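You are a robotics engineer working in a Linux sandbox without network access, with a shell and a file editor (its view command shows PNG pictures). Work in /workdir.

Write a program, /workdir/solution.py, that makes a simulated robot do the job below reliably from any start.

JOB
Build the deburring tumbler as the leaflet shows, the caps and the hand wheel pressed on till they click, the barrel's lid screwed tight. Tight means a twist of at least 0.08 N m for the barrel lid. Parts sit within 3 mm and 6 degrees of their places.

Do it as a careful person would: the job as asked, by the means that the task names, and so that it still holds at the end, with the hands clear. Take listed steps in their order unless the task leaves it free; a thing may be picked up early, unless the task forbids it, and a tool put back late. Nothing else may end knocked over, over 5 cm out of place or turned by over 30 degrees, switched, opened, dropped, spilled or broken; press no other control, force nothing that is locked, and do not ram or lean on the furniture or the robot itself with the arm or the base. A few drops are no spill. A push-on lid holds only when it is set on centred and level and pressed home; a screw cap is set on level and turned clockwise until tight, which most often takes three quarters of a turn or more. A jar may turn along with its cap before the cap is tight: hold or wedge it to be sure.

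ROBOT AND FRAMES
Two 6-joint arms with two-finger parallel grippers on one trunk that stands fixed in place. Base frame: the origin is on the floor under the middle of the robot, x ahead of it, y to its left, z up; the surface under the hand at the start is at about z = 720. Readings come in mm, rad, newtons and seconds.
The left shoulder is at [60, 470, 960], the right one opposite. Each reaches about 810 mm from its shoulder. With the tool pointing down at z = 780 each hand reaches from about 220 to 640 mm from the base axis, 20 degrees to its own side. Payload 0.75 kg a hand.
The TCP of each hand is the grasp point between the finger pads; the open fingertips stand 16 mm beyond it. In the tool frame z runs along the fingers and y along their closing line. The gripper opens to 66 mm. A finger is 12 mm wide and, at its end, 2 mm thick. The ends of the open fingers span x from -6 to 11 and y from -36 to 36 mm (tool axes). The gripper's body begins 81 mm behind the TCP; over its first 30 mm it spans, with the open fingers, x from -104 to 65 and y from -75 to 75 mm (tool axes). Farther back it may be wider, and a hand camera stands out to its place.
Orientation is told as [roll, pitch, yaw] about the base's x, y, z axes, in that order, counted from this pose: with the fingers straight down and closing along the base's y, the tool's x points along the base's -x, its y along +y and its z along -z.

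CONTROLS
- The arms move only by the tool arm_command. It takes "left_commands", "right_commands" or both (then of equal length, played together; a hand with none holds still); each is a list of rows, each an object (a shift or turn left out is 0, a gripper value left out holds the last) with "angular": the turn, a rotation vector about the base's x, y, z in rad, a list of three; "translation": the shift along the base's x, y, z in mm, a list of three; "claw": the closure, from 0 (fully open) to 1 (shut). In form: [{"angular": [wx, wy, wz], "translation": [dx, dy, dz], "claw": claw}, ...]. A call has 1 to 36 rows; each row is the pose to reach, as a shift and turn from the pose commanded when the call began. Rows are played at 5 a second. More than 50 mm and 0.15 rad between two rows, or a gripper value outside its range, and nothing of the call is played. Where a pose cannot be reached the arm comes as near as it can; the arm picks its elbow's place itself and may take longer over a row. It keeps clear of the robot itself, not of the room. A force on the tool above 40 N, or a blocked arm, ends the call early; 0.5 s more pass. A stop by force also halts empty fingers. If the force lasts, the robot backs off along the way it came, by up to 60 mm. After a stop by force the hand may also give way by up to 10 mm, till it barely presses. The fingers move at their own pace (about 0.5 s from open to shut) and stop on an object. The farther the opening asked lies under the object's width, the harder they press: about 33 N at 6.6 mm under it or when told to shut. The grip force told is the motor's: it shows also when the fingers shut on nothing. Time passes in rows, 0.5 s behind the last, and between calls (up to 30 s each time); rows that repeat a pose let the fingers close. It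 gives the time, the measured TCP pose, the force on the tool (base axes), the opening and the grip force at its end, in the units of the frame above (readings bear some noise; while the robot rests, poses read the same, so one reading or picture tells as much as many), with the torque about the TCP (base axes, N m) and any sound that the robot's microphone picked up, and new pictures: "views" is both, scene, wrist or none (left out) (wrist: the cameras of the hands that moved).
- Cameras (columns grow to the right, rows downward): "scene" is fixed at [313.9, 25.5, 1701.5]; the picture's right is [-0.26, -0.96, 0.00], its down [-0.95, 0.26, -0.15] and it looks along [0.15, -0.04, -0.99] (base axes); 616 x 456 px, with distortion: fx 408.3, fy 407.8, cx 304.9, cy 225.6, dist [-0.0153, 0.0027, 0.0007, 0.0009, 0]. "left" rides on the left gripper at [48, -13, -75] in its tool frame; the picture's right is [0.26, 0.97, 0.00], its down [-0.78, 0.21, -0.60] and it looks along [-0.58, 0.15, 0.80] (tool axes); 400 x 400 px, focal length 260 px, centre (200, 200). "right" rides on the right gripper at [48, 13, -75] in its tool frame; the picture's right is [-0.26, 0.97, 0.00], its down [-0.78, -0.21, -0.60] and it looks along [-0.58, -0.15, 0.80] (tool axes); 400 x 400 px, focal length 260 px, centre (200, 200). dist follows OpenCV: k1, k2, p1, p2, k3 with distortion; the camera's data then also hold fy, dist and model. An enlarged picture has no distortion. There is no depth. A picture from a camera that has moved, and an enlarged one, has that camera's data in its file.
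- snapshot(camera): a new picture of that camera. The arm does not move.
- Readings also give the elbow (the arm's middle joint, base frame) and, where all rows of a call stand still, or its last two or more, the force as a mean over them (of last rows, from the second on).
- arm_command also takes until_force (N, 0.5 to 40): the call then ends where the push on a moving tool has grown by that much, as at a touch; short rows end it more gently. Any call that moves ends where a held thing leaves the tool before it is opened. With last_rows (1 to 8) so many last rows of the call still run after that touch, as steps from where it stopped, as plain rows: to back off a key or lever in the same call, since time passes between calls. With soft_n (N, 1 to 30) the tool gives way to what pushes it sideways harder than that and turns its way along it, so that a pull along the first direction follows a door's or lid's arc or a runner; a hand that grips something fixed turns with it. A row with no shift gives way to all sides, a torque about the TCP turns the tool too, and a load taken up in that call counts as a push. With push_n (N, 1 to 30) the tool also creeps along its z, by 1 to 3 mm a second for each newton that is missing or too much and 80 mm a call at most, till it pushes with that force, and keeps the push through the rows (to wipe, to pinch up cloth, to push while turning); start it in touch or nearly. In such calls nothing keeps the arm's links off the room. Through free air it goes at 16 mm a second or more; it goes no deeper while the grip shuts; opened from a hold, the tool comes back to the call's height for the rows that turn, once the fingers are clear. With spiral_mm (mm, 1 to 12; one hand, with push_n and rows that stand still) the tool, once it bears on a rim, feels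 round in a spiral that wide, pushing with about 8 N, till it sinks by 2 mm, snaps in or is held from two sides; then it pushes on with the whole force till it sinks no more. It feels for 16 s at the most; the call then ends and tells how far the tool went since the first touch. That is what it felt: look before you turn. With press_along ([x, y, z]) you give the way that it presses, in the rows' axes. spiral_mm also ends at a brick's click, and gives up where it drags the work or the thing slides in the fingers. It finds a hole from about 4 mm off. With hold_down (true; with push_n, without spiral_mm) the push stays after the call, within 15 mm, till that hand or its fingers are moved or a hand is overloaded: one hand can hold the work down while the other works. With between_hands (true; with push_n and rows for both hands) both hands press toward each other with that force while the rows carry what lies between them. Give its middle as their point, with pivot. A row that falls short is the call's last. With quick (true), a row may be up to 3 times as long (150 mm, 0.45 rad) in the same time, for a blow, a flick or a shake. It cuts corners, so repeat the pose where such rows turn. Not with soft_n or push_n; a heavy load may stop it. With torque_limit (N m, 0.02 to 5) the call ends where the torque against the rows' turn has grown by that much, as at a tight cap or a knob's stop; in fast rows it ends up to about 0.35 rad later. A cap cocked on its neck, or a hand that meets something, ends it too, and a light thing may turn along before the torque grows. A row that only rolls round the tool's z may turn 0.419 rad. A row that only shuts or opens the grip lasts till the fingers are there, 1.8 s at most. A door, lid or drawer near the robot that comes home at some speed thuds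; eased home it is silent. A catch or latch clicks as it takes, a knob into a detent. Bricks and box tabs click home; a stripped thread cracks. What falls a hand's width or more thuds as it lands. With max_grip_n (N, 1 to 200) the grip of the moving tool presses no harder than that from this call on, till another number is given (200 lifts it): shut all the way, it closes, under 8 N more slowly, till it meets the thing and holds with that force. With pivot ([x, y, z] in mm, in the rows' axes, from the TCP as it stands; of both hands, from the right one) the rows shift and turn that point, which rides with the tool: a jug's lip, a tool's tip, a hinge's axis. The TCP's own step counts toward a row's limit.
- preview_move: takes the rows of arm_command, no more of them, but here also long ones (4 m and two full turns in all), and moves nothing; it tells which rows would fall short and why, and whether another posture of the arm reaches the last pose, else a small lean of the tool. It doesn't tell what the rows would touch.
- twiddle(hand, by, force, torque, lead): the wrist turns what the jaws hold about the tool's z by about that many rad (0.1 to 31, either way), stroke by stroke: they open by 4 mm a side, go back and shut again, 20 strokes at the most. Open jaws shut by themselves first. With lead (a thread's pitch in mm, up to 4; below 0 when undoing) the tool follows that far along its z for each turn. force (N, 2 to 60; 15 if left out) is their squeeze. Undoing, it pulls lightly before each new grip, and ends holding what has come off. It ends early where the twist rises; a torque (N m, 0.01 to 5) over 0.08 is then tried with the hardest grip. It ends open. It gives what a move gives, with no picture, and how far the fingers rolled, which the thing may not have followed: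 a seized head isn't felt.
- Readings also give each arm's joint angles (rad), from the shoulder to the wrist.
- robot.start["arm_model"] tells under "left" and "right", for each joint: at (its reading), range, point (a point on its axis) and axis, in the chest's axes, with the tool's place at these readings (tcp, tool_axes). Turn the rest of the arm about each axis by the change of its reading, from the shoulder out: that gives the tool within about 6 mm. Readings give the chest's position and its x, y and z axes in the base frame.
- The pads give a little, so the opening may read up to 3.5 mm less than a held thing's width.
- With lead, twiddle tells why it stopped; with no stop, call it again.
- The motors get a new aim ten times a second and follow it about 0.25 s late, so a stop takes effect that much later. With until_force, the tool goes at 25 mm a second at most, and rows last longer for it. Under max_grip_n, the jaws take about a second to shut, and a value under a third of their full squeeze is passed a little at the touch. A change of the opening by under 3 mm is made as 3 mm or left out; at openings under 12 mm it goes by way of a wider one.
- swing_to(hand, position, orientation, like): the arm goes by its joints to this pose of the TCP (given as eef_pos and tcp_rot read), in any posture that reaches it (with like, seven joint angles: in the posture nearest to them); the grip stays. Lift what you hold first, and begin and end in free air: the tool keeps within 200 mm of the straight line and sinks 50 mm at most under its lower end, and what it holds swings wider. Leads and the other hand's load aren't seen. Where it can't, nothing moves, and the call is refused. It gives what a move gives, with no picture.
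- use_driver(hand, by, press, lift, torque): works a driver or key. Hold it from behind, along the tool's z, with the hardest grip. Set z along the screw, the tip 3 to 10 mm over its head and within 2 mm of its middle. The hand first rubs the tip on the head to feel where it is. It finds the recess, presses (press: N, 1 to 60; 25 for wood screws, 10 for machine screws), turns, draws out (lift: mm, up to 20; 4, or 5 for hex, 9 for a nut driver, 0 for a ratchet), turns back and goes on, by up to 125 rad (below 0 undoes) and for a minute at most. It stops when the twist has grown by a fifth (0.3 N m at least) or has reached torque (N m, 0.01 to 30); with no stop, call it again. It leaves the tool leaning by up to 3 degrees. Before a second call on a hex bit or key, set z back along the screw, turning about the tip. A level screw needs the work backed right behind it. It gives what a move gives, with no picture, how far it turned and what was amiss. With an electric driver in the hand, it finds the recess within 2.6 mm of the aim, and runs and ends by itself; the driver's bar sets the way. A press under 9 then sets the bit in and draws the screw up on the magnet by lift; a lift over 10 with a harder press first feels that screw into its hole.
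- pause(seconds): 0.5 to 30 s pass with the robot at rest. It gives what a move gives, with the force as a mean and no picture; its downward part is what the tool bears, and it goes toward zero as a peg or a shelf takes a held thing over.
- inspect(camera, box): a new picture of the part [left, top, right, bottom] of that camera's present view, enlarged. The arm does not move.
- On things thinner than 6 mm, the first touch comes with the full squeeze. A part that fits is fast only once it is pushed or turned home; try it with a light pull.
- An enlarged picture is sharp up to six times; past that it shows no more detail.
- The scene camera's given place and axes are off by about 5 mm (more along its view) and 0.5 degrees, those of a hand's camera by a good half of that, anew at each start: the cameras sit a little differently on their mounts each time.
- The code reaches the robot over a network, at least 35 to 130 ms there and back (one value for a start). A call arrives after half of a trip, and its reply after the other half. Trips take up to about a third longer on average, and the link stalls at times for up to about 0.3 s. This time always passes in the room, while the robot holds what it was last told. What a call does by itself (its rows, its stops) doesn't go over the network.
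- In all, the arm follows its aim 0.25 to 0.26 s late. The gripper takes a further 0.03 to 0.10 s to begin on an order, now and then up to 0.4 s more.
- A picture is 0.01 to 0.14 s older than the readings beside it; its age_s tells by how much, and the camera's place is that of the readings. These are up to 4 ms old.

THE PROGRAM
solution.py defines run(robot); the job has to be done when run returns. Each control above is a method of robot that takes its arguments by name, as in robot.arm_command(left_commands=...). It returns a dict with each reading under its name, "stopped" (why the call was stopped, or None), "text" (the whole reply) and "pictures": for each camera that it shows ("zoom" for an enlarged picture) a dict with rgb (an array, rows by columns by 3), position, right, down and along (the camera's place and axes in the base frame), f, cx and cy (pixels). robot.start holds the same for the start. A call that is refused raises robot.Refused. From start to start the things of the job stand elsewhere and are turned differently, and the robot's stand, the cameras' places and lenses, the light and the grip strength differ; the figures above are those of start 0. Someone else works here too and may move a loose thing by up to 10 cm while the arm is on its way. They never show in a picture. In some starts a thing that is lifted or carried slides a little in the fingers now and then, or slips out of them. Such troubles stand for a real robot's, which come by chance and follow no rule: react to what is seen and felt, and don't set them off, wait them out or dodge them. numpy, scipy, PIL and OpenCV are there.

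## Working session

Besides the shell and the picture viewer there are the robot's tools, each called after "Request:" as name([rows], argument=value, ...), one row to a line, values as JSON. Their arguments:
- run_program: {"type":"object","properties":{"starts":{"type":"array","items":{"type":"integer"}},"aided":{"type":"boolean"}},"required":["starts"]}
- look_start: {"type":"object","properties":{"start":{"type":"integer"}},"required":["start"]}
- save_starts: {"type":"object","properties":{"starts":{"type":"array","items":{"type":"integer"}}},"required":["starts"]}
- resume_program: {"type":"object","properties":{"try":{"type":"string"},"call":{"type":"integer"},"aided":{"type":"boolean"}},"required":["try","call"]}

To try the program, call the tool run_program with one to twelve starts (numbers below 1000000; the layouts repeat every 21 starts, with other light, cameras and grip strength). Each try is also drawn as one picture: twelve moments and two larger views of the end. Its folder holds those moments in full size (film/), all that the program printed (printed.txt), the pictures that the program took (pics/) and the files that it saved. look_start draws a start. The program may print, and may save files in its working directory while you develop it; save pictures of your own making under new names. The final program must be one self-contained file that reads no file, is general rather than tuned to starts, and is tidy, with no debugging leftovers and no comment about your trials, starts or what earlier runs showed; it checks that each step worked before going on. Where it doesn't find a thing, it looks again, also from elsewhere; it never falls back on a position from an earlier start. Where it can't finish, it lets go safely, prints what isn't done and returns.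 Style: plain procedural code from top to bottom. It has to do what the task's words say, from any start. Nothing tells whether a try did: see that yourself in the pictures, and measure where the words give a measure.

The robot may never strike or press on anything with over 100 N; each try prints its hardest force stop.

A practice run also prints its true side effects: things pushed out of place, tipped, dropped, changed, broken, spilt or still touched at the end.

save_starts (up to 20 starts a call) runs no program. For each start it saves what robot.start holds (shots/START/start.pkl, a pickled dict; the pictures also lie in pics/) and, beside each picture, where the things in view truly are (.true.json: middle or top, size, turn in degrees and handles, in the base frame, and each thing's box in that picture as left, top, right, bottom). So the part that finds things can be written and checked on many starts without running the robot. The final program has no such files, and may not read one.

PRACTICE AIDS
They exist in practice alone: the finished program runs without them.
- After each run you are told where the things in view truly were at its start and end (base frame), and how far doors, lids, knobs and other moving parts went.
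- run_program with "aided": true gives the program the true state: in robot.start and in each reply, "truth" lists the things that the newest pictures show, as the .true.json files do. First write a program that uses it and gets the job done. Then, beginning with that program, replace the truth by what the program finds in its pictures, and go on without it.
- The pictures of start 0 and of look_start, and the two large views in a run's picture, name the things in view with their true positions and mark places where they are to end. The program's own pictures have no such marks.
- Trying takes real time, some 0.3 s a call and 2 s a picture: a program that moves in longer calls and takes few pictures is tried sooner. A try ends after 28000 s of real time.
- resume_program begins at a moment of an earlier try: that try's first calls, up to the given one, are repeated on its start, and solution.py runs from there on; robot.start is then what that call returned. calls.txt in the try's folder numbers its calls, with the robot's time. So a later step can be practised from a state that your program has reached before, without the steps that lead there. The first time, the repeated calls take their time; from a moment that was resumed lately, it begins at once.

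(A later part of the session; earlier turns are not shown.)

```bash
cd /workdir; ls; wc -l src/* dev/* exp/* tools/*; cat src/a_math.py src/b_shapes.py
```

```text
bak
calib.pkl
dev
exp
pics
runs
shots
solution.py
src
start0
tools
truth0.pkl
v
     86 src/a_math.py
    135 src/b_shapes.py
    219 src/c_vision.py
     88 src/d_arms.py
    200 src/e_world.py
    155 src/f_motion.py
    101 src/g_room.py
    137 src/h_planning.py
    122 src/i_handling.py
    148 src/j_fitting.py
      0 dev/__pycache__
     86 dev/dev.py
     24 dev/kin.py
     39 dev/lib0.py
     18 dev/load.py
      7 dev/pics.py
     21 dev/rec.py
     39 dev/vis0.py
      8 exp/common.py
     49 exp/e1.py
     29 exp/e2.py
     32 exp/e3.py
      8 exp/e4.py
     21 exp/e5.py
     14 exp/e6.py
     15 exp/e7.py
     11 exp/e8.py
     20 exp/e9.py
     36 tools/basefit.py
      5 tools/build.py
     35 tools/calib0.py
     25 tools/calib1.py
     18 tools/colstat.py
     41 tools/dims.py
     25 tools/feas.py
     22 tools/feas2.py
     34 tools/fing.py
     60 tools/fing2.py
      9 tools/hand.py
     32 tools/lay.py
      3 tools/log.sh
     16 tools/mont.py
      6 tools/rect.py
     14 tools/rect2.py
     27 tools/slack2.py
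     34 tools/slack3.py
     34 tools/stiff.py
     16 tools/sys2.py
     26 tools/sys3.py
     39 tools/sys4.py
     17 tools/sys5.py
     21 tools/sys6.py
     20 tools/sys7.py
     20 tools/sysid.py
      9 tools/t1.py
   2476 total
"""Builds the deburring tumbler in the order of its leaflet.

Lengths are in mm and angles in rad.  A pose is a 4 x 4 matrix in the robot's base frame.
"""
from functools import lru_cache
from types import SimpleNamespace

import cv2
import numpy as np
from scipy.optimize import least_squares
from scipy.spatial import ConvexHull
from scipy.spatial.transform import Rotation

S = SimpleNamespace()
HANDS = ("left", "right")
X, Y, Z = np.eye(3)
DEG = np.pi / 180


class Trouble(Exception):
    """A step did not work out."""


# ---------------------------------------------------------------- poses

def turn(vector):
    return cv2.Rodrigues(np.array(vector, float))[0]


def turn_vector(matrix):
    return Rotation.from_matrix(matrix).as_rotvec()


def pose(position=(0, 0, 0), rotation=np.eye(3)):
    result = np.eye(4)
    result[:3, :3] = rotation
    result[:3, 3] = position
    return result


def inverse(a):
    return pose(-a[:3, :3].T @ a[:3, 3], a[:3, :3].T)


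def apply(a, points):
    return np.asarray(points, float) @ a[:3, :3].T + a[:3, 3]


def unit(vector):
    return vector / (np.linalg.norm(vector, axis=-1, keepdims=True) + 1e-12)


def norm(vector):
    return float(np.linalg.norm(vector))


def wrap(angle, period=2 * np.pi):
    return (angle + period / 2) % period - period / 2


def angle_between(a, b):
    return float(np.arccos(np.clip(unit(a) @ unit(b), -1, 1)))


def turn_onto(a, b):
    """The smallest rotation that takes direction a to direction b."""
    return turn(unit(np.cross(a, b)) * angle_between(a, b))


def heading(vector):
    return float(np.arctan2(vector[1], vector[0]))


def nudged(a, step):
    """Pose a, shifted and turned about its own origin; the step is in base axes."""
    return pose(a[:3, 3] + step[:3], turn(step[3:]) @ a[:3, :3])


def difference(a, b):
    """The step that takes pose b to pose a."""
    return np.r_[a[:3, 3] - b[:3, 3], turn_vector(a[:3, :3] @ b[:3, :3].T)]


def shifted(a, shift):
    return pose(a[:3, 3] + shift, a[:3, :3])

# ---------------------------------------------------------------- shapes
# A shape has points on its edges (position, tangent, the normals of both faces, weight), round
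# walls about its z axis, and convex solids that hide what lies behind them.

STEP = 1.5


def line(a, b, first, second, weight=1.0, trim=0.8):
    a, b = np.array(a, float), np.array(b, float)
    length = norm(b - a)
    along = np.linspace(trim, length - trim, max(2, int((length - 2 * trim) / STEP) + 1))
    rest = np.r_[unit(b - a), first, second, weight]
    return np.c_[a + along[:, None] * unit(b - a), np.tile(rest, (len(along), 1))]


def rectangle(centre, half_x, half_y, face, outward=1, weight=1.0, trim=0.8):
    corners = np.array(centre) + np.array([[-1, -1, 0], [1, -1, 0], [1, 1, 0], [-1, 1, 0]]) * [half_x, half_y, 0]
    return np.vstack([line(corners[i], corners[(i + 1) % 4], face, outward * side, weight, trim)
                      for i, side in enumerate((-Y, X, Y, -X))])


def uprights(half_x, half_y, low, high, weight=1.0):
    return np.vstack([line([a * half_x, b * half_y, low], [a * half_x, b * half_y, high], a * X, b * Y, weight)
                      for a in (-1, 1) for b in (-1, 1)])


def circle(radius, height, first, second, weight=1.0):
    """The faces' normals are given as (outward, upward)."""
    angles = np.linspace(0, 2 * np.pi, int(2 * np.pi * radius / STEP), endpoint=False)
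    out = np.c_[np.cos(angles), np.sin(angles), 0 * angles]
    return np.c_[out * radius + height * Z, np.cross(Z, out), unit(out * first[0] + Z * first[1]),
                 unit(out * second[0] + Z * second[1]), weight + 0 * angles]


def corners(low, high):
    return np.array([[x, y, z] for x in (low[0], high[0]) for y in (low[1], high[1]) for z in (low[2], high[2])], float)


def drum(radius, low, high):
    angles = np.arange(16) * np.pi / 8
    return np.array([[radius * np.cos(a), radius * np.sin(a), z] for a in angles for z in (low, high)])


def make_shape(edges, bodies, tubes=(), tint=None, crease=0.7, rough=0.13):
    solids = [np.unique(np.round(ConvexHull(body).equations, 6), axis=0) for body in bodies]
    points = np.vstack(bodies)
    middle = (points.min(0) + points.max(0)) / 2
    return SimpleNamespace(edges=np.vstack(edges) if edges else np.zeros((0, 13)), solids=solids, bodies=bodies,
                           tubes=tubes, tint=tint, crease=crease, rough=rough, middle=middle,
                           radius=np.linalg.norm(points - middle, axis=1).max())


def disc(radius, low, high, weight=1.0):
    """Both rims of a round body."""
    return np.vstack([circle(radius, low, (1, 0), (0, -1), weight), circle(radius, high, (1, 0), (0, 1), weight)])


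def block_shape(slot=4.6, floor=33.5):
    edges = [uprights(7.95, 11.95, 0, 46), rectangle([0, 0, 0], 7.95, 11.95, -Z)]
    for side in (-1, 1):
        edges.append(rectangle([0, side * (11.95 + slot) / 2, 45.95], 7.95, (11.95 - slot) / 2, Z))
        edges += [line([end * 7.95, side * slot, floor + slot], [end * 7.95, side * slot, 46], end * X, -side * Y, 0.6)
                  for end in (-1, 1)]
    return make_shape(edges, [corners([-8, -12, 0], [8, 12, floor]), corners([-8, -12, 0], [8, -slot, 46]),
                              corners([-8, slot, 0], [8, 12, 46])], tint="pale", crease=0.5)


def cap_shape(length=10.85, width=14.85, leg=12.25, lip=6.4):
    edges = [rectangle([0, 0, 11.9], length, width, Z), uprights(length, width, 0, 11.9, 0.7)]
    for side in (-1, 1):
        edges += [line([-length, side * width, 0], [length, side * width, 0], side * Y, -Z),
                  line([side * length, -leg, lip], [side * length, leg, lip], side * X, -Z, 0.6)]
        edges += [line([end * length, side * leg, 0], [end * length, side * leg, lip], end * X, -side * Y, 0.6)
                  for end in (-1, 1)]
    return make_shape(edges, [corners([-11, -15, lip], [11, 15, 12]), corners([-11, -15, 0], [11, -leg, 12]),
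                              corners([-11, leg, 0], [11, 15, 12])], tint="orange")


def roller_shape(end, tint):
    """The axis is z, from the short end to the end given."""
    parts = [(9, -46, 46), (12.5, -49, -46), (12.5, 46, 49), (5, -63.3, 63.3), (4, -81, end)]
    edges = [disc(12.5, -49, -46), disc(12.5, 46, 49), disc(5, -63.3, 63.3, 0.6), disc(4, -81, end)]
    tubes = [(9, -46, 46, 1.0), (5, -63.3, -49, 0.6), (5, 49, 63.3, 0.6), (4, -81, -63.3, 0.6), (4, 63.3, end, 0.6)]
    return make_shape(edges, [drum(*part) for part in parts], tubes, tint)


def barrel_shape(wall=82.0, shoulder=85.0, flat=25.0, neck=13.0, top=96.6):
    edges = [circle(28, 0.5, (1, 0), (0, -1)), circle(28, wall, (1, 0), (0.7, 0.7)),
             circle(flat, shoulder, (0.7, 0.7), (0, 1), 0.6), circle(neck, top, (1, 0), (0, 1))]
    return make_shape(edges, [np.vstack([drum(28, 0, wall), drum(flat, 0, shoulder)]), drum(neck, shoulder, top)],
                      [(28, 1, wall, 1.0), (neck, shoulder, top, 1.0)], "yellow", 0.5)


def wheel_shape(rim=19.4, hub=8.0, under=6.0):
    return make_shape([disc(rim, under, 17.9), circle(hub, 0, (1, 0), (0, -1))], [drum(20, under, 18), drum(hub, 0, under)],
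                      [(rim, under, 18, 1.0), (hub, 0, under, 1.0)], "black", 0.3, 0.4)


def lid_shape(rim=16.45, top=13.9):
    return make_shape([disc(rim, 0, top)], [drum(16.5, 0, 14)], [(rim, 0, top, 1.0)], "black", 0.4)


def pan_shape(length=51.5, width=28.5, top=19.2):
    edges = [rectangle([0, 0, top], length, width, Z, trim=4), rectangle([0, 0, 0.5], length, width, -Z, weight=0.3, trim=4)]
    return make_shape(edges, [corners([-length, -width, 0], [length, width, 20])], crease=0.15)


@lru_cache(maxsize=None)
def finger_shape(width):
    """Both fingers in the tool's frame."""
    edges, bodies = [], []
    for side in (-1, 1):
        spots = np.array([[-1.3, 0, 16], [9.17, 0.31, 16], [-24.3, 6.22, -50], [17.81, 21.99, -30], [9.17, 0, 16],
                          [-1.3, 0.5, 16], [-12, 22, -30], [32, 6, -46], [20, 26, -50], [-14, 26, -50]])
        spots[:, 1] = side * (spots[:, 1] + width / 2 + 0.14)
        bodies.append(spots)
        edges += [line(spots[0], spots[4], -side * Y, Z), line(spots[0], spots[2], -side * Y, -X),
                  line(spots[1], spots[3], X, side * Y)]
    return make_shape(edges, bodies)


HAND = make_shape([], [corners([-22, -60, -73], [24, 60, -50]), corners([-24, -76, -97], [26, 76, -73]),
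                       corners([-106, -26, -137], [-24, 26, -95]), corners([47, -22, -93], [66, 22, -71]),
                       corners([-32, -30, -220], [28, 30, -97])])
SOCKETS = [(-72.0, 21.0), (-72.0, -21.0), (72.0, 21.0), (72.0, -21.0)]
BASE = make_shape(
    [rectangle([0, 0, 20], 87.9, 55.9, Z), rectangle([0, 0, 0], 88, 56, -Z, weight=0.3), uprights(87.9, 55.9, 0, 20),
     rectangle([0, 0, 20], 52.7, 29.7, Z, -1, trim=4)]
    + [rectangle([x, y, 20], 8.55, 12.55, Z, -1, trim=1.5) for x, y in SOCKETS],
    [corners([-88, -56, 0], [88, 56, 20])], tint="blue")
REST = make_shape([], [corners([x - 5, -45, 0], [x + 5, 45, 22]) for x in (-57, 57)] + [corners([-62, -45, 0], [62, 45, 3])])
LEAFLET = make_shape([], [np.array([[x, y, z] for x in (-210, 210) for y, z in ((0, 0), (150, 265), (193, 0))], float)])
SHAPES = {"base": BASE, "pan": pan_shape(), "block": block_shape(), "drive": roller_shape(103, None),
          "idle": roller_shape(81, None), "cap": cap_shape(), "wheel": wheel_shape(), "barrel": barrel_shape(),
          "lid": lid_shape()}wc: dev/__pycache__: Is a directory
```

```bash
cd /workdir; cat src/c_vision.py src/d_arms.py
```

```text
# ---------------------------------------------------------------- pictures

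WOOD = np.array([1.26, 1.0, 0.69])
BLURS = (1.0, 2.0, 4.0)


def make_view(picture, camera, place=None):
    """A picture with the pose of its camera; the colour cast is taken out."""
    image = picture["rgb"].astype(np.float32)
    focal, centre = float(picture["f"]), np.array([picture["cx"], picture["cy"]], float)
    if picture.get("dist") is not None:
        lens = np.array([[focal, 0, centre[0]], [0, picture.get("fy", focal), centre[1]], [0, 0, 1]])
        plain = np.array([[focal, 0, centre[0]], [0, focal, centre[1]], [0, 0, 1]])
        image = cv2.undistort(image, lens, np.array(picture["dist"], float), None, plain)
    if place is None:
        axes = np.c_[picture["right"], picture["down"], picture["along"]]
        place = pose(picture["position"], Rotation.from_matrix(axes).as_matrix())
    return SimpleNamespace(image=image * S.balance[camera], focal=focal, centre=centre, place=place,
                           camera=camera, maps={})


def project(view, points):
    local = apply(inverse(view.place), points)
    return local[..., :2] / np.maximum(local[..., 2:], 1.0) * view.focal + view.centre


def rays(view, pixels):
    pixels = np.asarray(pixels, float)
    local = np.concatenate([(pixels - view.centre) / view.focal, np.ones(pixels.shape[:-1] + (1,))], -1)
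    return local @ view.place[:3, :3].T


def on_level(view, pixels, height):
    along = rays(view, pixels)
    return view.place[:3, 3] + along * (height - view.place[2, 3]) / along[..., 2:]


def in_frame(view, pixels, margin=4):
    size = np.array(view.image.shape[1::-1])
    return np.all((pixels > margin) & (pixels < size - 1 - margin), axis=-1)


def lookup(image, pixels):
    grid = pixels.reshape(pixels.shape[0], -1, 2).astype(np.float32)
    values = cv2.remap(image, grid, None, cv2.INTER_LINEAR, borderMode=cv2.BORDER_CONSTANT)
    return values.reshape(pixels.shape[:-1] + image.shape[2:])


def ramp(value, low, high):
    return np.clip((value - low) / (high - low), 0, 1)


def likeness(view, tint):
    """How much each pixel has the colour of a part, from 0 to 1."""
    if tint not in view.maps:
        r, g, b = cv2.split(cv2.GaussianBlur(view.image, (0, 0), 1.0) + 4)
        if tint == "blue":
            result = ramp((b - r) / (b + r), 0.04, 0.16)
        elif tint == "orange":
            result = ramp((r - g) / (r + g), 0.17, 0.26) * ramp((r - b) / (r + b), 0.25, 0.38)
        elif tint == "red":
            result = ramp((r - g) / (r + g), 0.16, 0.26) * ramp((g - b) / (g + b), 0.2, 0.1)
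        elif tint == "yellow":
            result = ramp((g - b) / (g + b), 0.3, 0.42) * ramp((r - g) / (r + g), 0.19, 0.14)
        elif tint == "black":
            result = ramp(np.maximum(r, g) / np.percentile(r, 80), 0.62, 0.42) * ramp(abs(b - r) / (b + r), 0.32, 0.22)
        elif tint == "pale":
            result = ramp((r - b) / (r + b), 0.22, 0.13) * ramp((b - r) / (b + r), 0.2, 0.1) \
                * ramp(g / np.percentile(g, 70), 0.35, 0.6)
        else:
            result = np.ones_like(r)
        view.maps[tint] = result.astype(np.float32)
    return view.maps[tint]


def edge_map(view, blur):
    """Strength and direction of the edges at one scale, as a vector of twice the edge's angle."""
    if blur not in view.maps:
        smooth = cv2.GaussianBlur(view.image, (0, 0), blur)
        level = cv2.GaussianBlur(view.image.mean(2), (0, 0), 3 + blur) + 25
        gx = cv2.Sobel(smooth, cv2.CV_32F, 1, 0) / level[..., None] * (blur + 0.6) / 8
        gy = cv2.Sobel(smooth, cv2.CV_32F, 0, 1) / level[..., None] * (blur + 0.6) / 8
        xx, xy, yy = (gx * gx).sum(2), (gx * gy).sum(2), (gy * gy).sum(2)
        total = xx + yy
        scale = 1 / (np.sqrt(total) + 1e-6) / (np.sqrt(total) + 0.12)
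        view.maps[blur] = np.dstack([(xx - yy) * scale, 2 * xy * scale]).astype(np.float32)
    return view.maps[blur]


# ---------------------------------------------------------------- matching a shape to a picture

def hidden(eye, points, blockers, margin):
    """Which points lie behind one of the (shape, pose) pairs."""
    result = np.zeros(len(points), bool)
    for shape, place in blockers:
        back = inverse(place)
        start, ends = apply(back, eye), apply(back, points)
        for planes in shape.solids:
            a = planes[:, :3] @ start + planes[:, 3] - margin
            b = ends @ planes[:, :3].T + planes[:, 3] - margin
            cut = a / np.where(abs(a - b) < 1e-9, 1e-9, a - b)
            enter = np.where((a > 0) & (b <= 0), cut, 0).max(1)
            leave = np.where((a <= 0) & (b > 0), cut, 1).min(1)
            result |= (enter < leave) & ~((a > 0) & (b > 0)).any(1)
    return result


def visible_edges(view, shape, place, blockers, margin=4):
    """Points on the edges in sight: position, tangent, way into the part (base axes) and weight."""
    eye = apply(inverse(place), view.place[:3, 3])
    rows = [shape.edges]
    for radius, low, high, weight in shape.tubes:
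        spread = np.arccos(min(1.0, radius / max(np.hypot(eye[0], eye[1]), 1e-6)))
        for side in (-1, 1):
            angle = heading(eye) + side * spread
            out = np.array([np.cos(angle), np.sin(angle), 0])
            rows.append(line(out * radius + low * Z, out * radius + high * Z, unit(eye), out, weight))
    rows = np.vstack(rows)
    to_eye = unit(eye - rows[:, :3])
    first, second = (rows[:, 6:9] * to_eye).sum(1), (rows[:, 9:12] * to_eye).sum(1)
    inward = -np.where((first < second)[:, None], rows[:, 6:9], rows[:, 9:12])
    weight = rows[:, 12] * np.where(np.minimum(first, second) > 0.05, shape.crease, 1.0)
    weight = weight * np.linalg.norm(np.cross(rows[:, 3:6], to_eye), axis=1)
    points = apply(place, rows[:, :3])
    keep = (np.maximum(first, second) > 0.08) & (weight > 0.05) & in_frame(view, project(view, points), margin)
    keep &= (points - view.place[:3, 3]) @ view.place[:3, 2] > 20
    keep[keep] = ~hidden(view.place[:3, 3], points[keep], [(shape, place)], -0.35)
    keep[keep] = ~hidden(view.place[:3, 3], points[keep], blockers, 0.6)
    rotation = place[:3, :3].T
    return points[keep], rows[keep, 3:6] @ rotation, inward[keep] @ rotation, weight[keep]


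def edge_geometry(view, points, tangents, inward, pivot):
    """Pixels, outward normals, pixels per mm, and how the pixels move with a step about the pivot."""
    local = apply(inverse(view.place), points)
    scale = view.focal / local[:, 2]
    axes = view.place[:3, :3].T
    slope = (axes[None, :2] - (local[:, :2] / local[:, 2:])[:, :, None] * axes[2]) * scale[:, None, None]
    normals = unit(np.einsum("nij,nj->ni", slope, tangents))[:, ::-1] * [1, -1]
    normals *= np.where(np.einsum("ni,nij,nj->n", normals, slope, inward) > 0, -1, 1)[:, None]
    motion = np.concatenate([slope, np.cross((points - pivot)[:, None], slope)], axis=2)
    return local[:, :2] * scale[:, None] + view.centre, normals, scale, motion


def search(view, shape, place, covariance, blockers):
    """The likeliest step of the shape, from many trial steps drawn from its uncertainty."""
    points, tangents, inward, weight = visible_edges(view, shape, place, blockers, margin=-10)
    if len(points) < 8:
        return np.zeros(6)
    some = slice(None, None, len(points) // 140 + 1)
    pixels, normals, _, motion = edge_geometry(view, points[some], tangents[some], inward[some], place[:3, 3])
    weight = weight[some] / weight[some].sum()
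    values, vectors = np.linalg.eigh(covariance)
    root = vectors * np.sqrt(np.maximum(values, 0))
    _, spread, ways = np.linalg.svd(np.einsum("ni,nij->nj", normals, motion) @ root * np.sqrt(weight)[:, None],
                                    full_matrices=False)
    if spread[0] < 0.7:
        return np.zeros(6)
    root = root @ ways.T
    motion = (motion @ root).reshape(-1, 6).T
    doubled = np.c_[normals[:, 0] ** 2 - normals[:, 1] ** 2, 2 * normals[:, 0] * normals[:, 1]]
    random = np.random.default_rng(0)
    trials = random.normal(size=(int(np.clip(60 * spread[0] ** 1.5, 300, 4000)), 6)) * 1.25
    trials[0] = 0
    levels = [blur for blur in BLURS[::-1] if blur < max(spread[0] / 1.5, 1.5)]
    for blur, jitter in [(b, j) for b in levels for j in (1.2, 0.6)] + [(BLURS[0], 0)]:
        moved = pixels + (trials @ motion).reshape(len(trials), -1, 2)
        fit = np.maximum((lookup(edge_map(view, blur), moved) * doubled).sum(2), 0)
        if shape.tint:
            fit = (fit + 0.15) * (0.35 + 0.65 * lookup(likeness(view, shape.tint), moved - normals * (1.5 + blur)))
        score = fit @ weight - 0.006 * (trials ** 2).sum(1)
        best = trials[np.argsort(-score)[:25]]
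        reach = np.minimum(jitter * blur / np.maximum(spread, 1e-6), 0.6)
        trials = np.vstack([best, np.repeat(best, 24, axis=0) + random.normal(size=(600, 6)) * reach * 0.7])
    return root @ best[0]


def match(view, shape, place, covariance, blockers=()):
    """Fits a shape's edges.  Gives the step from place, the evidence as a matrix, and the share of edges found."""
    step = search(view, shape, place, covariance, blockers)
    prior = np.linalg.inv(covariance)
    smooth = cv2.GaussianBlur(view.image, (0, 0), 0.7)
    evidence, share, length = np.zeros((6, 6)), 0.0, 0.0
    for window in (2.0, 1.5, 1.2, 1.0):
        now = nudged(place, step)
        points, tangents, inward, weight = visible_edges(view, shape, now, blockers)
        if len(points) < 8:
            return np.zeros(6), np.zeros((6, 6)), 0.0, 0.0
        pixels, normals, scale, motion = edge_geometry(view, points, tangents, inward, now[:3, 3])
        motion = np.einsum("ni,nij->nj", normals, motion)
        offsets = np.arange(-8, 8.1, 0.5)
        across = pixels[:, None] + normals[:, None] * offsets[:, None]
        sideways = (normals[:, ::-1] * [1, -1])[:, None]
        profile = sum(lookup(smooth, across + sideways * k) for k in (-2, -1, 0, 1, 2)) / 5
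        slope = np.linalg.norm(profile[:, 2:] - profile[:, :-2], axis=2)
        slope *= in_frame(view, across, 1)[:, 2:] & in_frame(view, across, 1)[:, :-2]
        slope /= profile[:, 12:21].mean((1, 2))[:, None] + 25
        slope = np.maximum(slope - np.percentile(slope, 30, axis=1)[:, None], 0)
        offsets = offsets[1:-1]
        width = window * np.hypot(0.9, 1.7 * shape.rough * scale)[:, None]
        peak = (slope * np.exp(-0.5 * (offsets / width) ** 2)).argmax(1)
        found = offsets[peak]
        for _ in range(3):
            near = slope ** 2 * np.exp(-0.5 * ((offsets - found[:, None]) / 1.3) ** 2) + 1e-12
            found = (near * offsets).sum(1) / near.sum(1)
        strength = slope[np.arange(len(peak)), peak]
        sure = strength ** 2 / (strength ** 2 + 0.025 ** 2)
        noise = np.hypot(0.35, shape.rough * scale)
        change = np.zeros(6)
        for _ in range(4):
            miss = (found - motion @ change) / noise
            trust = weight * sure / (1 + (miss / (1.2 * window)) ** 2) ** 2 / noise ** 2 * STEP / 12
            evidence = motion.T @ (motion * trust[:, None])
            change = np.linalg.solve(evidence + prior, motion.T @ (trust * found) - prior @ step)
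        step = difference(nudged(now, change), place)
        share = float((weight * sure * (abs(miss) < 2.5)).sum() / weight.sum())
        length = float(weight.sum() * STEP)
    return step, evidence, share, length


# ---------------------------------------------------------------- the arms' geometry

JOINTS = [0, 1, 3, 4, 5, 6]
FLIP = np.diag([-1.0, 1.0, -1.0])


def chain(arm, joints):
    """The tool's pose, and each joint's axis and a point on it."""
    motion, axes, points = np.eye(4), np.empty((6, 3)), np.empty((6, 3))
    for i in range(6):
        axes[i], points[i] = motion[:3, :3] @ arm.axes[i], apply(motion, arm.points[i])
        rotation = turn(arm.axes[i] * joints[i])
        motion = motion @ pose(arm.points[i] - rotation @ arm.points[i], rotation)
    return motion @ arm.tool, axes, points


def forward(arm, joints):
    return chain(arm, joints)[0]


def jacobian(arm, joints, pivot=None):
    tool, axes, points = chain(arm, joints)
    return np.vstack([np.cross(axes, (tool[:3, 3] if pivot is None else pivot) - points).T, axes.T])


def make_arm(model, chest):
    at = np.array(model["at"])[JOINTS]
    axes = Rotation.from_matrix(np.array(model["tool_axes"]).T).as_matrix()
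    arm = SimpleNamespace(axes=unit(np.array(model["axis"])[JOINTS]) @ chest[:3, :3].T,
                          points=apply(chest, np.array(model["point"])[JOINTS]), tool=chest @ pose(model["tcp"], axes),
                          limits=np.array(model["range"])[JOINTS], joints=at, offsets=np.zeros(6),
                          aim=at, wish=at, bias=np.zeros(6), in_step=False)
    arm.tool, arm.axes, arm.points = chain(arm, -at)
    arm.shoulder = arm.points[1]
    arm.upper, arm.lower = arm.points[2] - arm.points[1], arm.points[4] - arm.points[2]
    arm.wrist = apply(inverse(arm.tool), arm.points[4])
    return arm


def refine(arm, target, joints, roll=None):
    """The joints near the given ones that bring the tool to the target.

    Where the wrist is nearly straight, the forearm stays near the given roll and the tool's axes give way.
    """
    weights = np.array([1, 1, 1, 30, 30, 30])
    keep = np.diag([0, 0, 0, 0 if roll is None else 3.0, 0, 0])
    for _ in range(12):
        slope = jacobian(arm, joints) * weights[:, None]
        miss = difference(target, forward(arm, joints)) * weights
        step = np.linalg.solve(slope.T @ slope + keep + 0.1 * np.eye(6), slope.T @ miss + keep @ ((roll or 0) - joints))
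        joints = joints + step * min(1.0, 0.4 / (abs(step).max() + 1e-9))
        if abs(step).max() < 2e-5:
            break
    return joints


def posture(arm, target, near, reach, margin):
    """Joints that bring the tool to the target with the elbow up, or None."""
    way = apply(target, arm.wrist) - arm.shoulder
    span, flat, upper, lower = norm(way), norm(way[:2]), norm(arm.upper), norm(arm.lower)
    if not 200 < span < reach:
        return None
    rise = np.arctan2(way[2], flat) + np.arccos((upper ** 2 + span ** 2 - lower ** 2) / (2 * upper * span))
    fall = np.arctan2(way[2] - upper * np.sin(rise), flat - upper * np.cos(rise))
    ahead = np.cross(arm.axes[1], Z)
    second = np.arctan2(arm.upper[2], arm.upper @ ahead) - rise
    third = wrap(np.arctan2(arm.lower[2], arm.lower @ ahead) - fall - second)
    joints = np.array([wrap(heading(way) - heading(ahead)) * arm.axes[0, 2], second, third, 0, 0, 0])
    tool, axes, _ = chain(arm, joints)
    frame = np.c_[axes[3], axes[4], np.cross(axes[3], axes[4])]
    m = frame.T @ target[:3, :3] @ tool[:3, :3].T @ frame
    roll, bend, spin = np.arctan2(m[1, 0], -m[2, 0]), np.arccos(np.clip(m[0, 0], -1, 1)), np.arctan2(m[0, 1], m[0, 2])
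    if abs(wrap(roll - near[3])) > np.pi / 2:
        roll, bend, spin = wrap(roll + np.pi), -bend, wrap(spin + np.pi)
    joints[3:] = roll, bend, spin
    if np.any(joints - arm.offsets < arm.limits[:, 0] + margin) or np.any(joints - arm.offsets > arm.limits[:, 1] - margin):
        return None
    return joints


def aimed(azimuth, tilt, spin=0.0):
    """The tool's axes: fingers down, swung outward by tilt, facing along azimuth, spun about the fingers."""
    return turn(Z * azimuth) @ turn(-Y * tilt) @ FLIP @ turn(Z * spin)


def bearing(hand, point):
    return heading(point - S.arms[hand].shoulder)
```

```bash
cd /workdir; cat src/e_world.py src/f_motion.py
```

```text
# ---------------------------------------------------------------- what is where
# Each thing has a pose relative to its parent: the table, the base, or a hand.  One Kalman filter holds
# the errors of all these poses (in each thing's own axes) and the offsets of the arms' joints.

def spread(shift, angle):
    return np.r_[np.broadcast_to(shift, 3), np.broadcast_to(angle, 3) * DEG]


def new_slot(sigma):
    start = len(S.covariance)
    S.covariance = np.pad(S.covariance, (0, 6))
    S.covariance[start:, start:] = np.diag(np.square(sigma))
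    return slice(start, start + 6)


def settle(name, parent, local, sigma, shape=None):
    """Takes a thing to be at this pose in its parent, whatever was known before."""
    if name not in S.things:
        S.things[name] = SimpleNamespace(slot=new_slot(sigma), shape=shape)
    thing = S.things[name]
    thing.parent, thing.local = parent, local
    S.covariance[thing.slot], S.covariance[:, thing.slot] = 0, 0
    loosen(name, sigma)


def loosen(name, sigma):
    slot = S.things[name].slot
    S.covariance[slot, slot] += np.diag(np.square(sigma))


def place(name):
    if name is None:
        return np.eye(4)
    if name in HANDS:
        return forward(S.arms[name], S.arms[name].joints + S.arms[name].offsets) @ S.things[name].local
    return place(S.things[name].parent) @ S.things[name].local


def middle(name):
    return apply(place(name), S.things[name].shape.middle)


def lever(frame, pivot):
    """Takes a step in a frame's own axes to a step about the pivot, in base axes."""
    rotation = frame[:3, :3]
    return np.block([[rotation, np.cross(rotation.T, pivot - frame[:3, 3]).T], [np.zeros((3, 3)), rotation]])


def sensitivity(name, pivot):
    """How a thing moves with each of the filter's unknowns."""
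    result = np.zeros((6, len(S.covariance)))
    while name is not None:
        result[:, S.things[name].slot] = lever(place(name), pivot)
        if name in HANDS:
            arm = S.arms[name]
            result[:, arm.slot] = jacobian(arm, arm.joints + arm.offsets, pivot)
        name = S.things[name].parent
    return result


def relative(name, other):
    pivot = place(name)[:3, 3]
    return sensitivity(name, pivot) - sensitivity(other, pivot)


def doubt(name, other):
    """The covariance of one thing's pose as seen from another."""
    slope = relative(name, other)
    return slope @ S.covariance @ slope.T


def learn(slope, evidence, pull):
    """Takes in a measurement of slope @ unknowns, given as an information matrix and vector."""
    cross = S.covariance @ slope.T
    gain = cross @ np.linalg.inv(np.eye(len(slope)) + evidence @ slope @ cross)
    change = gain @ pull
    S.covariance = S.covariance - gain @ evidence @ cross.T
    S.covariance = (S.covariance + S.covariance.T) / 2
    for thing in S.things.values():
        step = change[thing.slot]
        thing.local = thing.local @ pose(step[:3], turn(step[3:]))
    for arm in S.arms.values():
        arm.offsets = arm.offsets + change[arm.slot]


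def rewrite(name, rows):
    """Makes a thing's errors the given combination of the present unknowns."""
    change = np.eye(len(S.covariance))
    change[S.things[name].slot] = rows
    S.covariance = change @ S.covariance @ change.T


def adopt(name, parent):
    """From now on the thing moves with this parent."""
    now, thing = place(name), S.things[name]
    rewrite(name, np.linalg.solve(lever(now, now[:3, 3]), relative(name, parent)))
    thing.parent, thing.local = parent, inverse(place(parent)) @ now


def relabel(name, change):
    """Gives a thing other axes, as its symmetry allows."""
    thing = S.things[name]
    rows = np.zeros((6, len(S.covariance)))
    rows[:, thing.slot] = np.linalg.inv(lever(change, np.zeros(3)))
    rewrite(name, rows)
    thing.local = thing.local @ change


def take_readings(reply):
    S.readings.update({key: value for key, value in reply.items() if key != "pictures"})
    for hand in HANDS:
        if hand + "_eef_pos" not in reply:
            continue
        arm, thing = S.arms[hand], S.things[hand]
        told = pose(reply[hand + "_eef_pos"], Rotation.from_euler("xyz", reply[hand + "_tcp_rot"]).as_matrix() @ FLIP)
        joints = np.array(reply[hand + "_joint angles"])[JOINTS]
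        joints = refine(arm, told, joints, joints[3])
        kept = np.exp(-norm(joints - arm.joints) / 0.6)
        arm.joints, arm.told = joints, told
        rewrite(hand, np.eye(len(S.covariance))[thing.slot] * kept)
        loosen(hand, FLEX * np.sqrt(1 - kept ** 2))
        thing.local = nudged(np.eye(4), difference(thing.local, np.eye(4)) * kept)
        if reply[hand + "_grip_width"] != arm.width:
            arm.width = reply[hand + "_grip_width"]
            S.things[hand + " fingers"].shape = finger_shape(arm.width)
    return reply


FLEX = spread(0.7, 0.25)


def set_up(robot):
    start = robot.start
    S.robot, S.readings, S.things, S.arms, S.covariance = robot, {}, {}, {}, np.zeros((0, 0))
    S.balance = {camera: np.ones(3, np.float32) for camera in HANDS + ("scene",)}
    S.lenses = {camera: make_view(picture, camera) for camera, picture in start["pictures"].items()}
    chest = pose(start["chest position"], Rotation.from_matrix(np.array(start["chest axes"]).T).as_matrix())
    for hand in HANDS:
        arm = S.arms[hand] = make_arm(start["arm_model"][hand], chest)
        arm.slot, arm.width = new_slot(np.array([1.2, 1.5, 1.5, 2.8, 2.8, 2.8]) * DEG), None
        settle(hand, None, np.eye(4), FLEX, HAND)
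        settle(hand + " fingers", hand, np.eye(4), np.zeros(6))
    take_readings(start)
    for hand in HANDS:
        settle(hand + " camera", hand, inverse(S.arms[hand].told) @ S.lenses[hand].place, spread(3.0, 0.3))
    settle("scene camera", None, S.lenses["scene"].place, spread([5, 5, 10], 0.5))
    settle("table", None, pose([0, 0, TABLE]), spread([0, 0, 2], 0))


TABLE = 720.0


# ---------------------------------------------------------------- looking

def snapshot(camera):
    return make_view(take_readings(S.robot.snapshot(camera=camera))["pictures"][camera], camera)


def close_up(camera, points, border=8.0):
    """An enlarged picture that holds the points, with a border in mm."""
    lens = S.lenses[camera]
    lens.place = place(camera + " camera")
    pixels = project(lens, points)
    size = np.array(lens.image.shape[1::-1], float)
    extent = np.ptp(pixels, axis=0) + 2 * border * lens.focal / norm(np.mean(points, 0) - lens.place[:3, 3])
    box = size * np.clip((extent / size).max(), 1 / 6, 1)
    low = np.clip((pixels.min(0) + pixels.max(0) - box) / 2, 0, size - box)
    reply = S.robot.inspect(camera=camera, box=[int(value) for value in np.r_[low, low + box]])
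    return make_view(reply["pictures"]["zoom"], camera)


def in_the_way(view, name):
    """The other things that may hide part of this one."""
    eye, target, own = view.place[:3, 3], middle(name), S.things[name].shape.radius
    result = []
    for other, thing in S.things.items():
        if thing.shape and other not in (name, view.camera):
            along = np.clip((middle(other) - eye) @ unit(target - eye), 0, norm(target - eye))
            if norm(middle(other) - eye - along * unit(target - eye)) < own + thing.shape.radius:
                result.append((thing.shape, place(other)))
    return result


def observe(view, name, least=0.4):
    """Fits a thing in a picture and learns from it.  Gives the share of its edges found, None if out of sight."""
    view.place = place(view.camera + " camera")
    slope = relative(name, view.camera + " camera")
    shape, ray = S.things[name].shape, middle(name) - view.place[:3, 3]
    errors = np.hstack([np.diag(spread(0.08, 0.06 + 3 / shape.radius)), np.r_[ray * 0.12 / shape.radius, 0, 0, 0][:, None]])
    errors = lever(pose(middle(name)), place(name)[:3, 3]) @ errors
    floor = errors @ errors.T
    prior = slope @ S.covariance @ slope.T + floor
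    step, evidence, share, length = match(view, shape, place(name), prior, in_the_way(view, name))
    if length < 15:
        return None
    if share >= least:
        soften = np.linalg.inv(np.eye(6) + evidence @ floor)
        learn(slope, soften @ evidence, soften @ (evidence + np.linalg.inv(prior)) @ step)
    return share

# ---------------------------------------------------------------- moving
# A joint moves only when its aim leads it by its friction's worth, so each aim is set ahead by that much.

STIFFNESS = np.array([72.0, 195.0, 175.0, 40.0, 42.0, 20.0])


def slack(arm, joints):
    """The middle and the half width of the range of leads under which each joint stands still."""
    tool, axes, points = chain(arm, joints)
    wrist, tip = np.cross(axes, points[4] - points)[:, 2], np.cross(axes, tool[:3, 3] - points)[:, 2]
    sag = (wrist * [0, 23.0, 21.1, 0, 0, 0] + tip * [0, 17.6, 7.9, 43.7, 18.8, 0]) * 1e-6
    return sag, np.array([2.7, 2.75, 10.3, 2.2, 2.7, 1.9]) * 1e-3 + abs(sag) * [0, 0.57, -0.53, 0, 0, 0]


def at_rest(arm, joints):
    """The aim under which the joints stay, pressing on nothing."""
    return joints + slack(arm, joints)[0]


def joints_for(hand, target, near=None):
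    """The readings at which the hand truly is at the target."""
    arm = S.arms[hand]
    flange = target @ inverse(S.things[hand].local)
    near = (arm.joints if near is None else near) + arm.offsets
    joints = posture(arm, flange, near, 603.0, -0.02)
    if joints is None:
        raise Trouble(f"the {hand} arm cannot reach {np.round(target[:3, 3])}")
    return refine(arm, flange, joints, near[3]) - arm.offsets


def command(aims, claw=None, **options):
    """Plays a list of joint aims for each hand that is given."""
    for hand, path in aims.items():
        start = forward(S.arms[hand], S.arms[hand].aim)
        steps = [difference(forward(S.arms[hand], joints), start) for joints in path]
        options[hand + "_commands"] = [dict(translation=step[:3].tolist(), angular=step[3:].tolist(),
                                            **({} if claw is None else {"claw": claw})) for step in steps]
    reply = take_readings(S.robot.arm_command(**options))
    for hand, path in aims.items():
        arm = S.arms[hand]
        arm.aim = path[-1]
        if reply["stopped"] or "push_n" in options:
            arm.aim, arm.bias, arm.in_step = at_rest(arm, arm.joints), np.zeros(6), False
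    return reply


def take_aim(hand):
    """Makes the commanded pose known again, in free air."""
    arm = S.arms[hand]
    if not arm.in_step:
        arm.aim = at_rest(arm, arm.joints)
        aim = forward(arm, arm.aim)
        take_readings(S.robot.swing_to(hand=hand, position=aim[:3, 3].tolist(), like=S.readings[hand + "_joint angles"],
                                       orientation=Rotation.from_matrix(aim[:3, :3] @ FLIP).as_euler("xyz").tolist()))
        arm.in_step = True


def lead(hand, path, start):
    """The aims under which the joints follow a path."""
    arm = S.arms[hand]
    centre, band = slack(arm, start)
    share, aims = np.clip((arm.aim - arm.bias - start - centre) / band, -1, 1), []
    for last, joints in zip([start, *path], path):
        centre, band = slack(arm, joints)
        share = np.clip(share + (joints - last) / 0.0012, -1, 1)
        aims.append(joints + centre + share * band)
    return aims


def paced(hand, path, pace):
    """Points along a joint path, one for each row, that start and stop gently."""
    poses = [forward(S.arms[hand], joints) for joints in path]
    steps = np.array([difference(b, a) for a, b in zip(poses, poses[1:])])
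    rows = np.r_[0, np.cumsum(np.max([np.linalg.norm(steps[:, :3], axis=1) / pace,
                                      np.linalg.norm(steps[:, 3:], axis=1) / min(0.1, pace / 150),
                                      abs(np.diff(path, axis=0)).max(1) / 0.15], axis=0) + 1e-6)]
    count = int(np.ceil(rows[-1])) + 2
    speed = np.minimum(1.0, np.minimum(np.arange(count) + 1, count - np.arange(count)) / 3)
    marks = np.cumsum(speed) / speed.sum() * rows[-1]
    return np.array([np.interp(marks, rows, column) for column in np.transpose(path)]).T


def follow(hand, path, pace=30.0, claw=None, bias=np.zeros(6)):
    """Moves along a joint path, at about pace mm a row.  The bias is a further lead, which makes a force."""
    arm = S.arms[hand]
    aims = lead(hand, paced(hand, path, pace), path[0])
    aims = aims + np.linspace(arm.bias, bias, min(len(aims), 3) + 1)[np.minimum(np.arange(len(aims)) + 1, 3)]
    arm.wish, arm.bias = path[-1], bias
    for part in np.array_split(aims, (len(aims) + 35) // 36):
        reply = command({hand: part}, claw)
        if reply["stopped"]:
            raise Trouble(f"the {hand} arm was stopped: {reply['stopped']}")


def straight(hand, start, targets):
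    """A joint path that takes the tool along lines from one pose to the next."""
    path = [start]
    for target in targets:
        now = forward(S.arms[hand], path[-1] + S.arms[hand].offsets) @ S.things[hand].local
        step = difference(target, now)
        count = int(max(norm(step[:3]) / 20, norm(step[3:]) / 0.08)) + 1
        for share in np.arange(1, count + 1) / count:
            path.append(joints_for(hand, nudged(now, step * share), path[-1]))
    return path


def move(hand, target, pace=15.0, claw=None):
    follow(hand, straight(hand, S.arms[hand].joints, [target]), pace, claw)


def bias_for(arm, force, point):
    """The lead that makes the hand push with a force (N) at a point."""
    return jacobian(arm, arm.joints + arm.offsets, point)[:3].T @ force / 1000 / STIFFNESS


def press(hand, targets, force, point, pace=1.5):
    """Goes through poses while pushing."""
    follow(hand, straight(hand, S.arms[hand].wish, targets), pace, bias=bias_for(S.arms[hand], force, point))


def relax(hand):
    """Stops pressing, and stays."""
    arm = S.arms[hand]
    rest = at_rest(arm, arm.joints)
    command({hand: np.linspace(arm.aim, rest, int(abs(rest - arm.aim).sum() / 0.06) + 3)[1:]})
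    arm.wish, arm.bias = arm.joints, np.zeros(6)


def trim(hand, target, tolerance=(1.0, 1.0, 1.5), tries=5):
    """Corrects the hand's pose in small steps, each time moving only the joints that are off."""
    arm = S.arms[hand]
    extra = np.zeros(6)
    for _ in range(tries):
        miss = difference(target, place(hand))
        if np.all(abs(miss[:3]) < tolerance) and norm(miss[3:]) < 0.7 * DEG:
            return
        before, (centre, band) = arm.joints, slack(arm, arm.joints)
        slope = jacobian(arm, arm.joints) / np.r_[np.broadcast_to(tolerance, 3), [0.6 * DEG] * 3][:, None]
        wanted, chosen = miss / np.r_[np.broadcast_to(tolerance, 3), [0.6 * DEG] * 3], np.ones(6, bool)
        for _ in range(6):
            step = np.zeros(6)
            step[chosen] = np.linalg.solve(slope[:, chosen].T @ slope[:, chosen] + 400 * np.eye(chosen.sum()),
                                           slope[:, chosen].T @ wanted)
            least = np.where(chosen, abs(step), 1).argmin()
            if abs(step[least]) > 0.002 or chosen.sum() == 1:
                break
            chosen[least] = False
        command({hand: [before + step + centre + np.sign(step) * (band + extra)]})
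        arm.wish = arm.joints
        extra = np.where(chosen & (abs(arm.joints - before) < 0.3 * abs(step)), extra + 0.002, 0)


def set_claw(hand, width, **options):
    return command({hand: [S.arms[hand].aim]}, float(np.clip(1 - width / 66, 0, 1)), **options)
```

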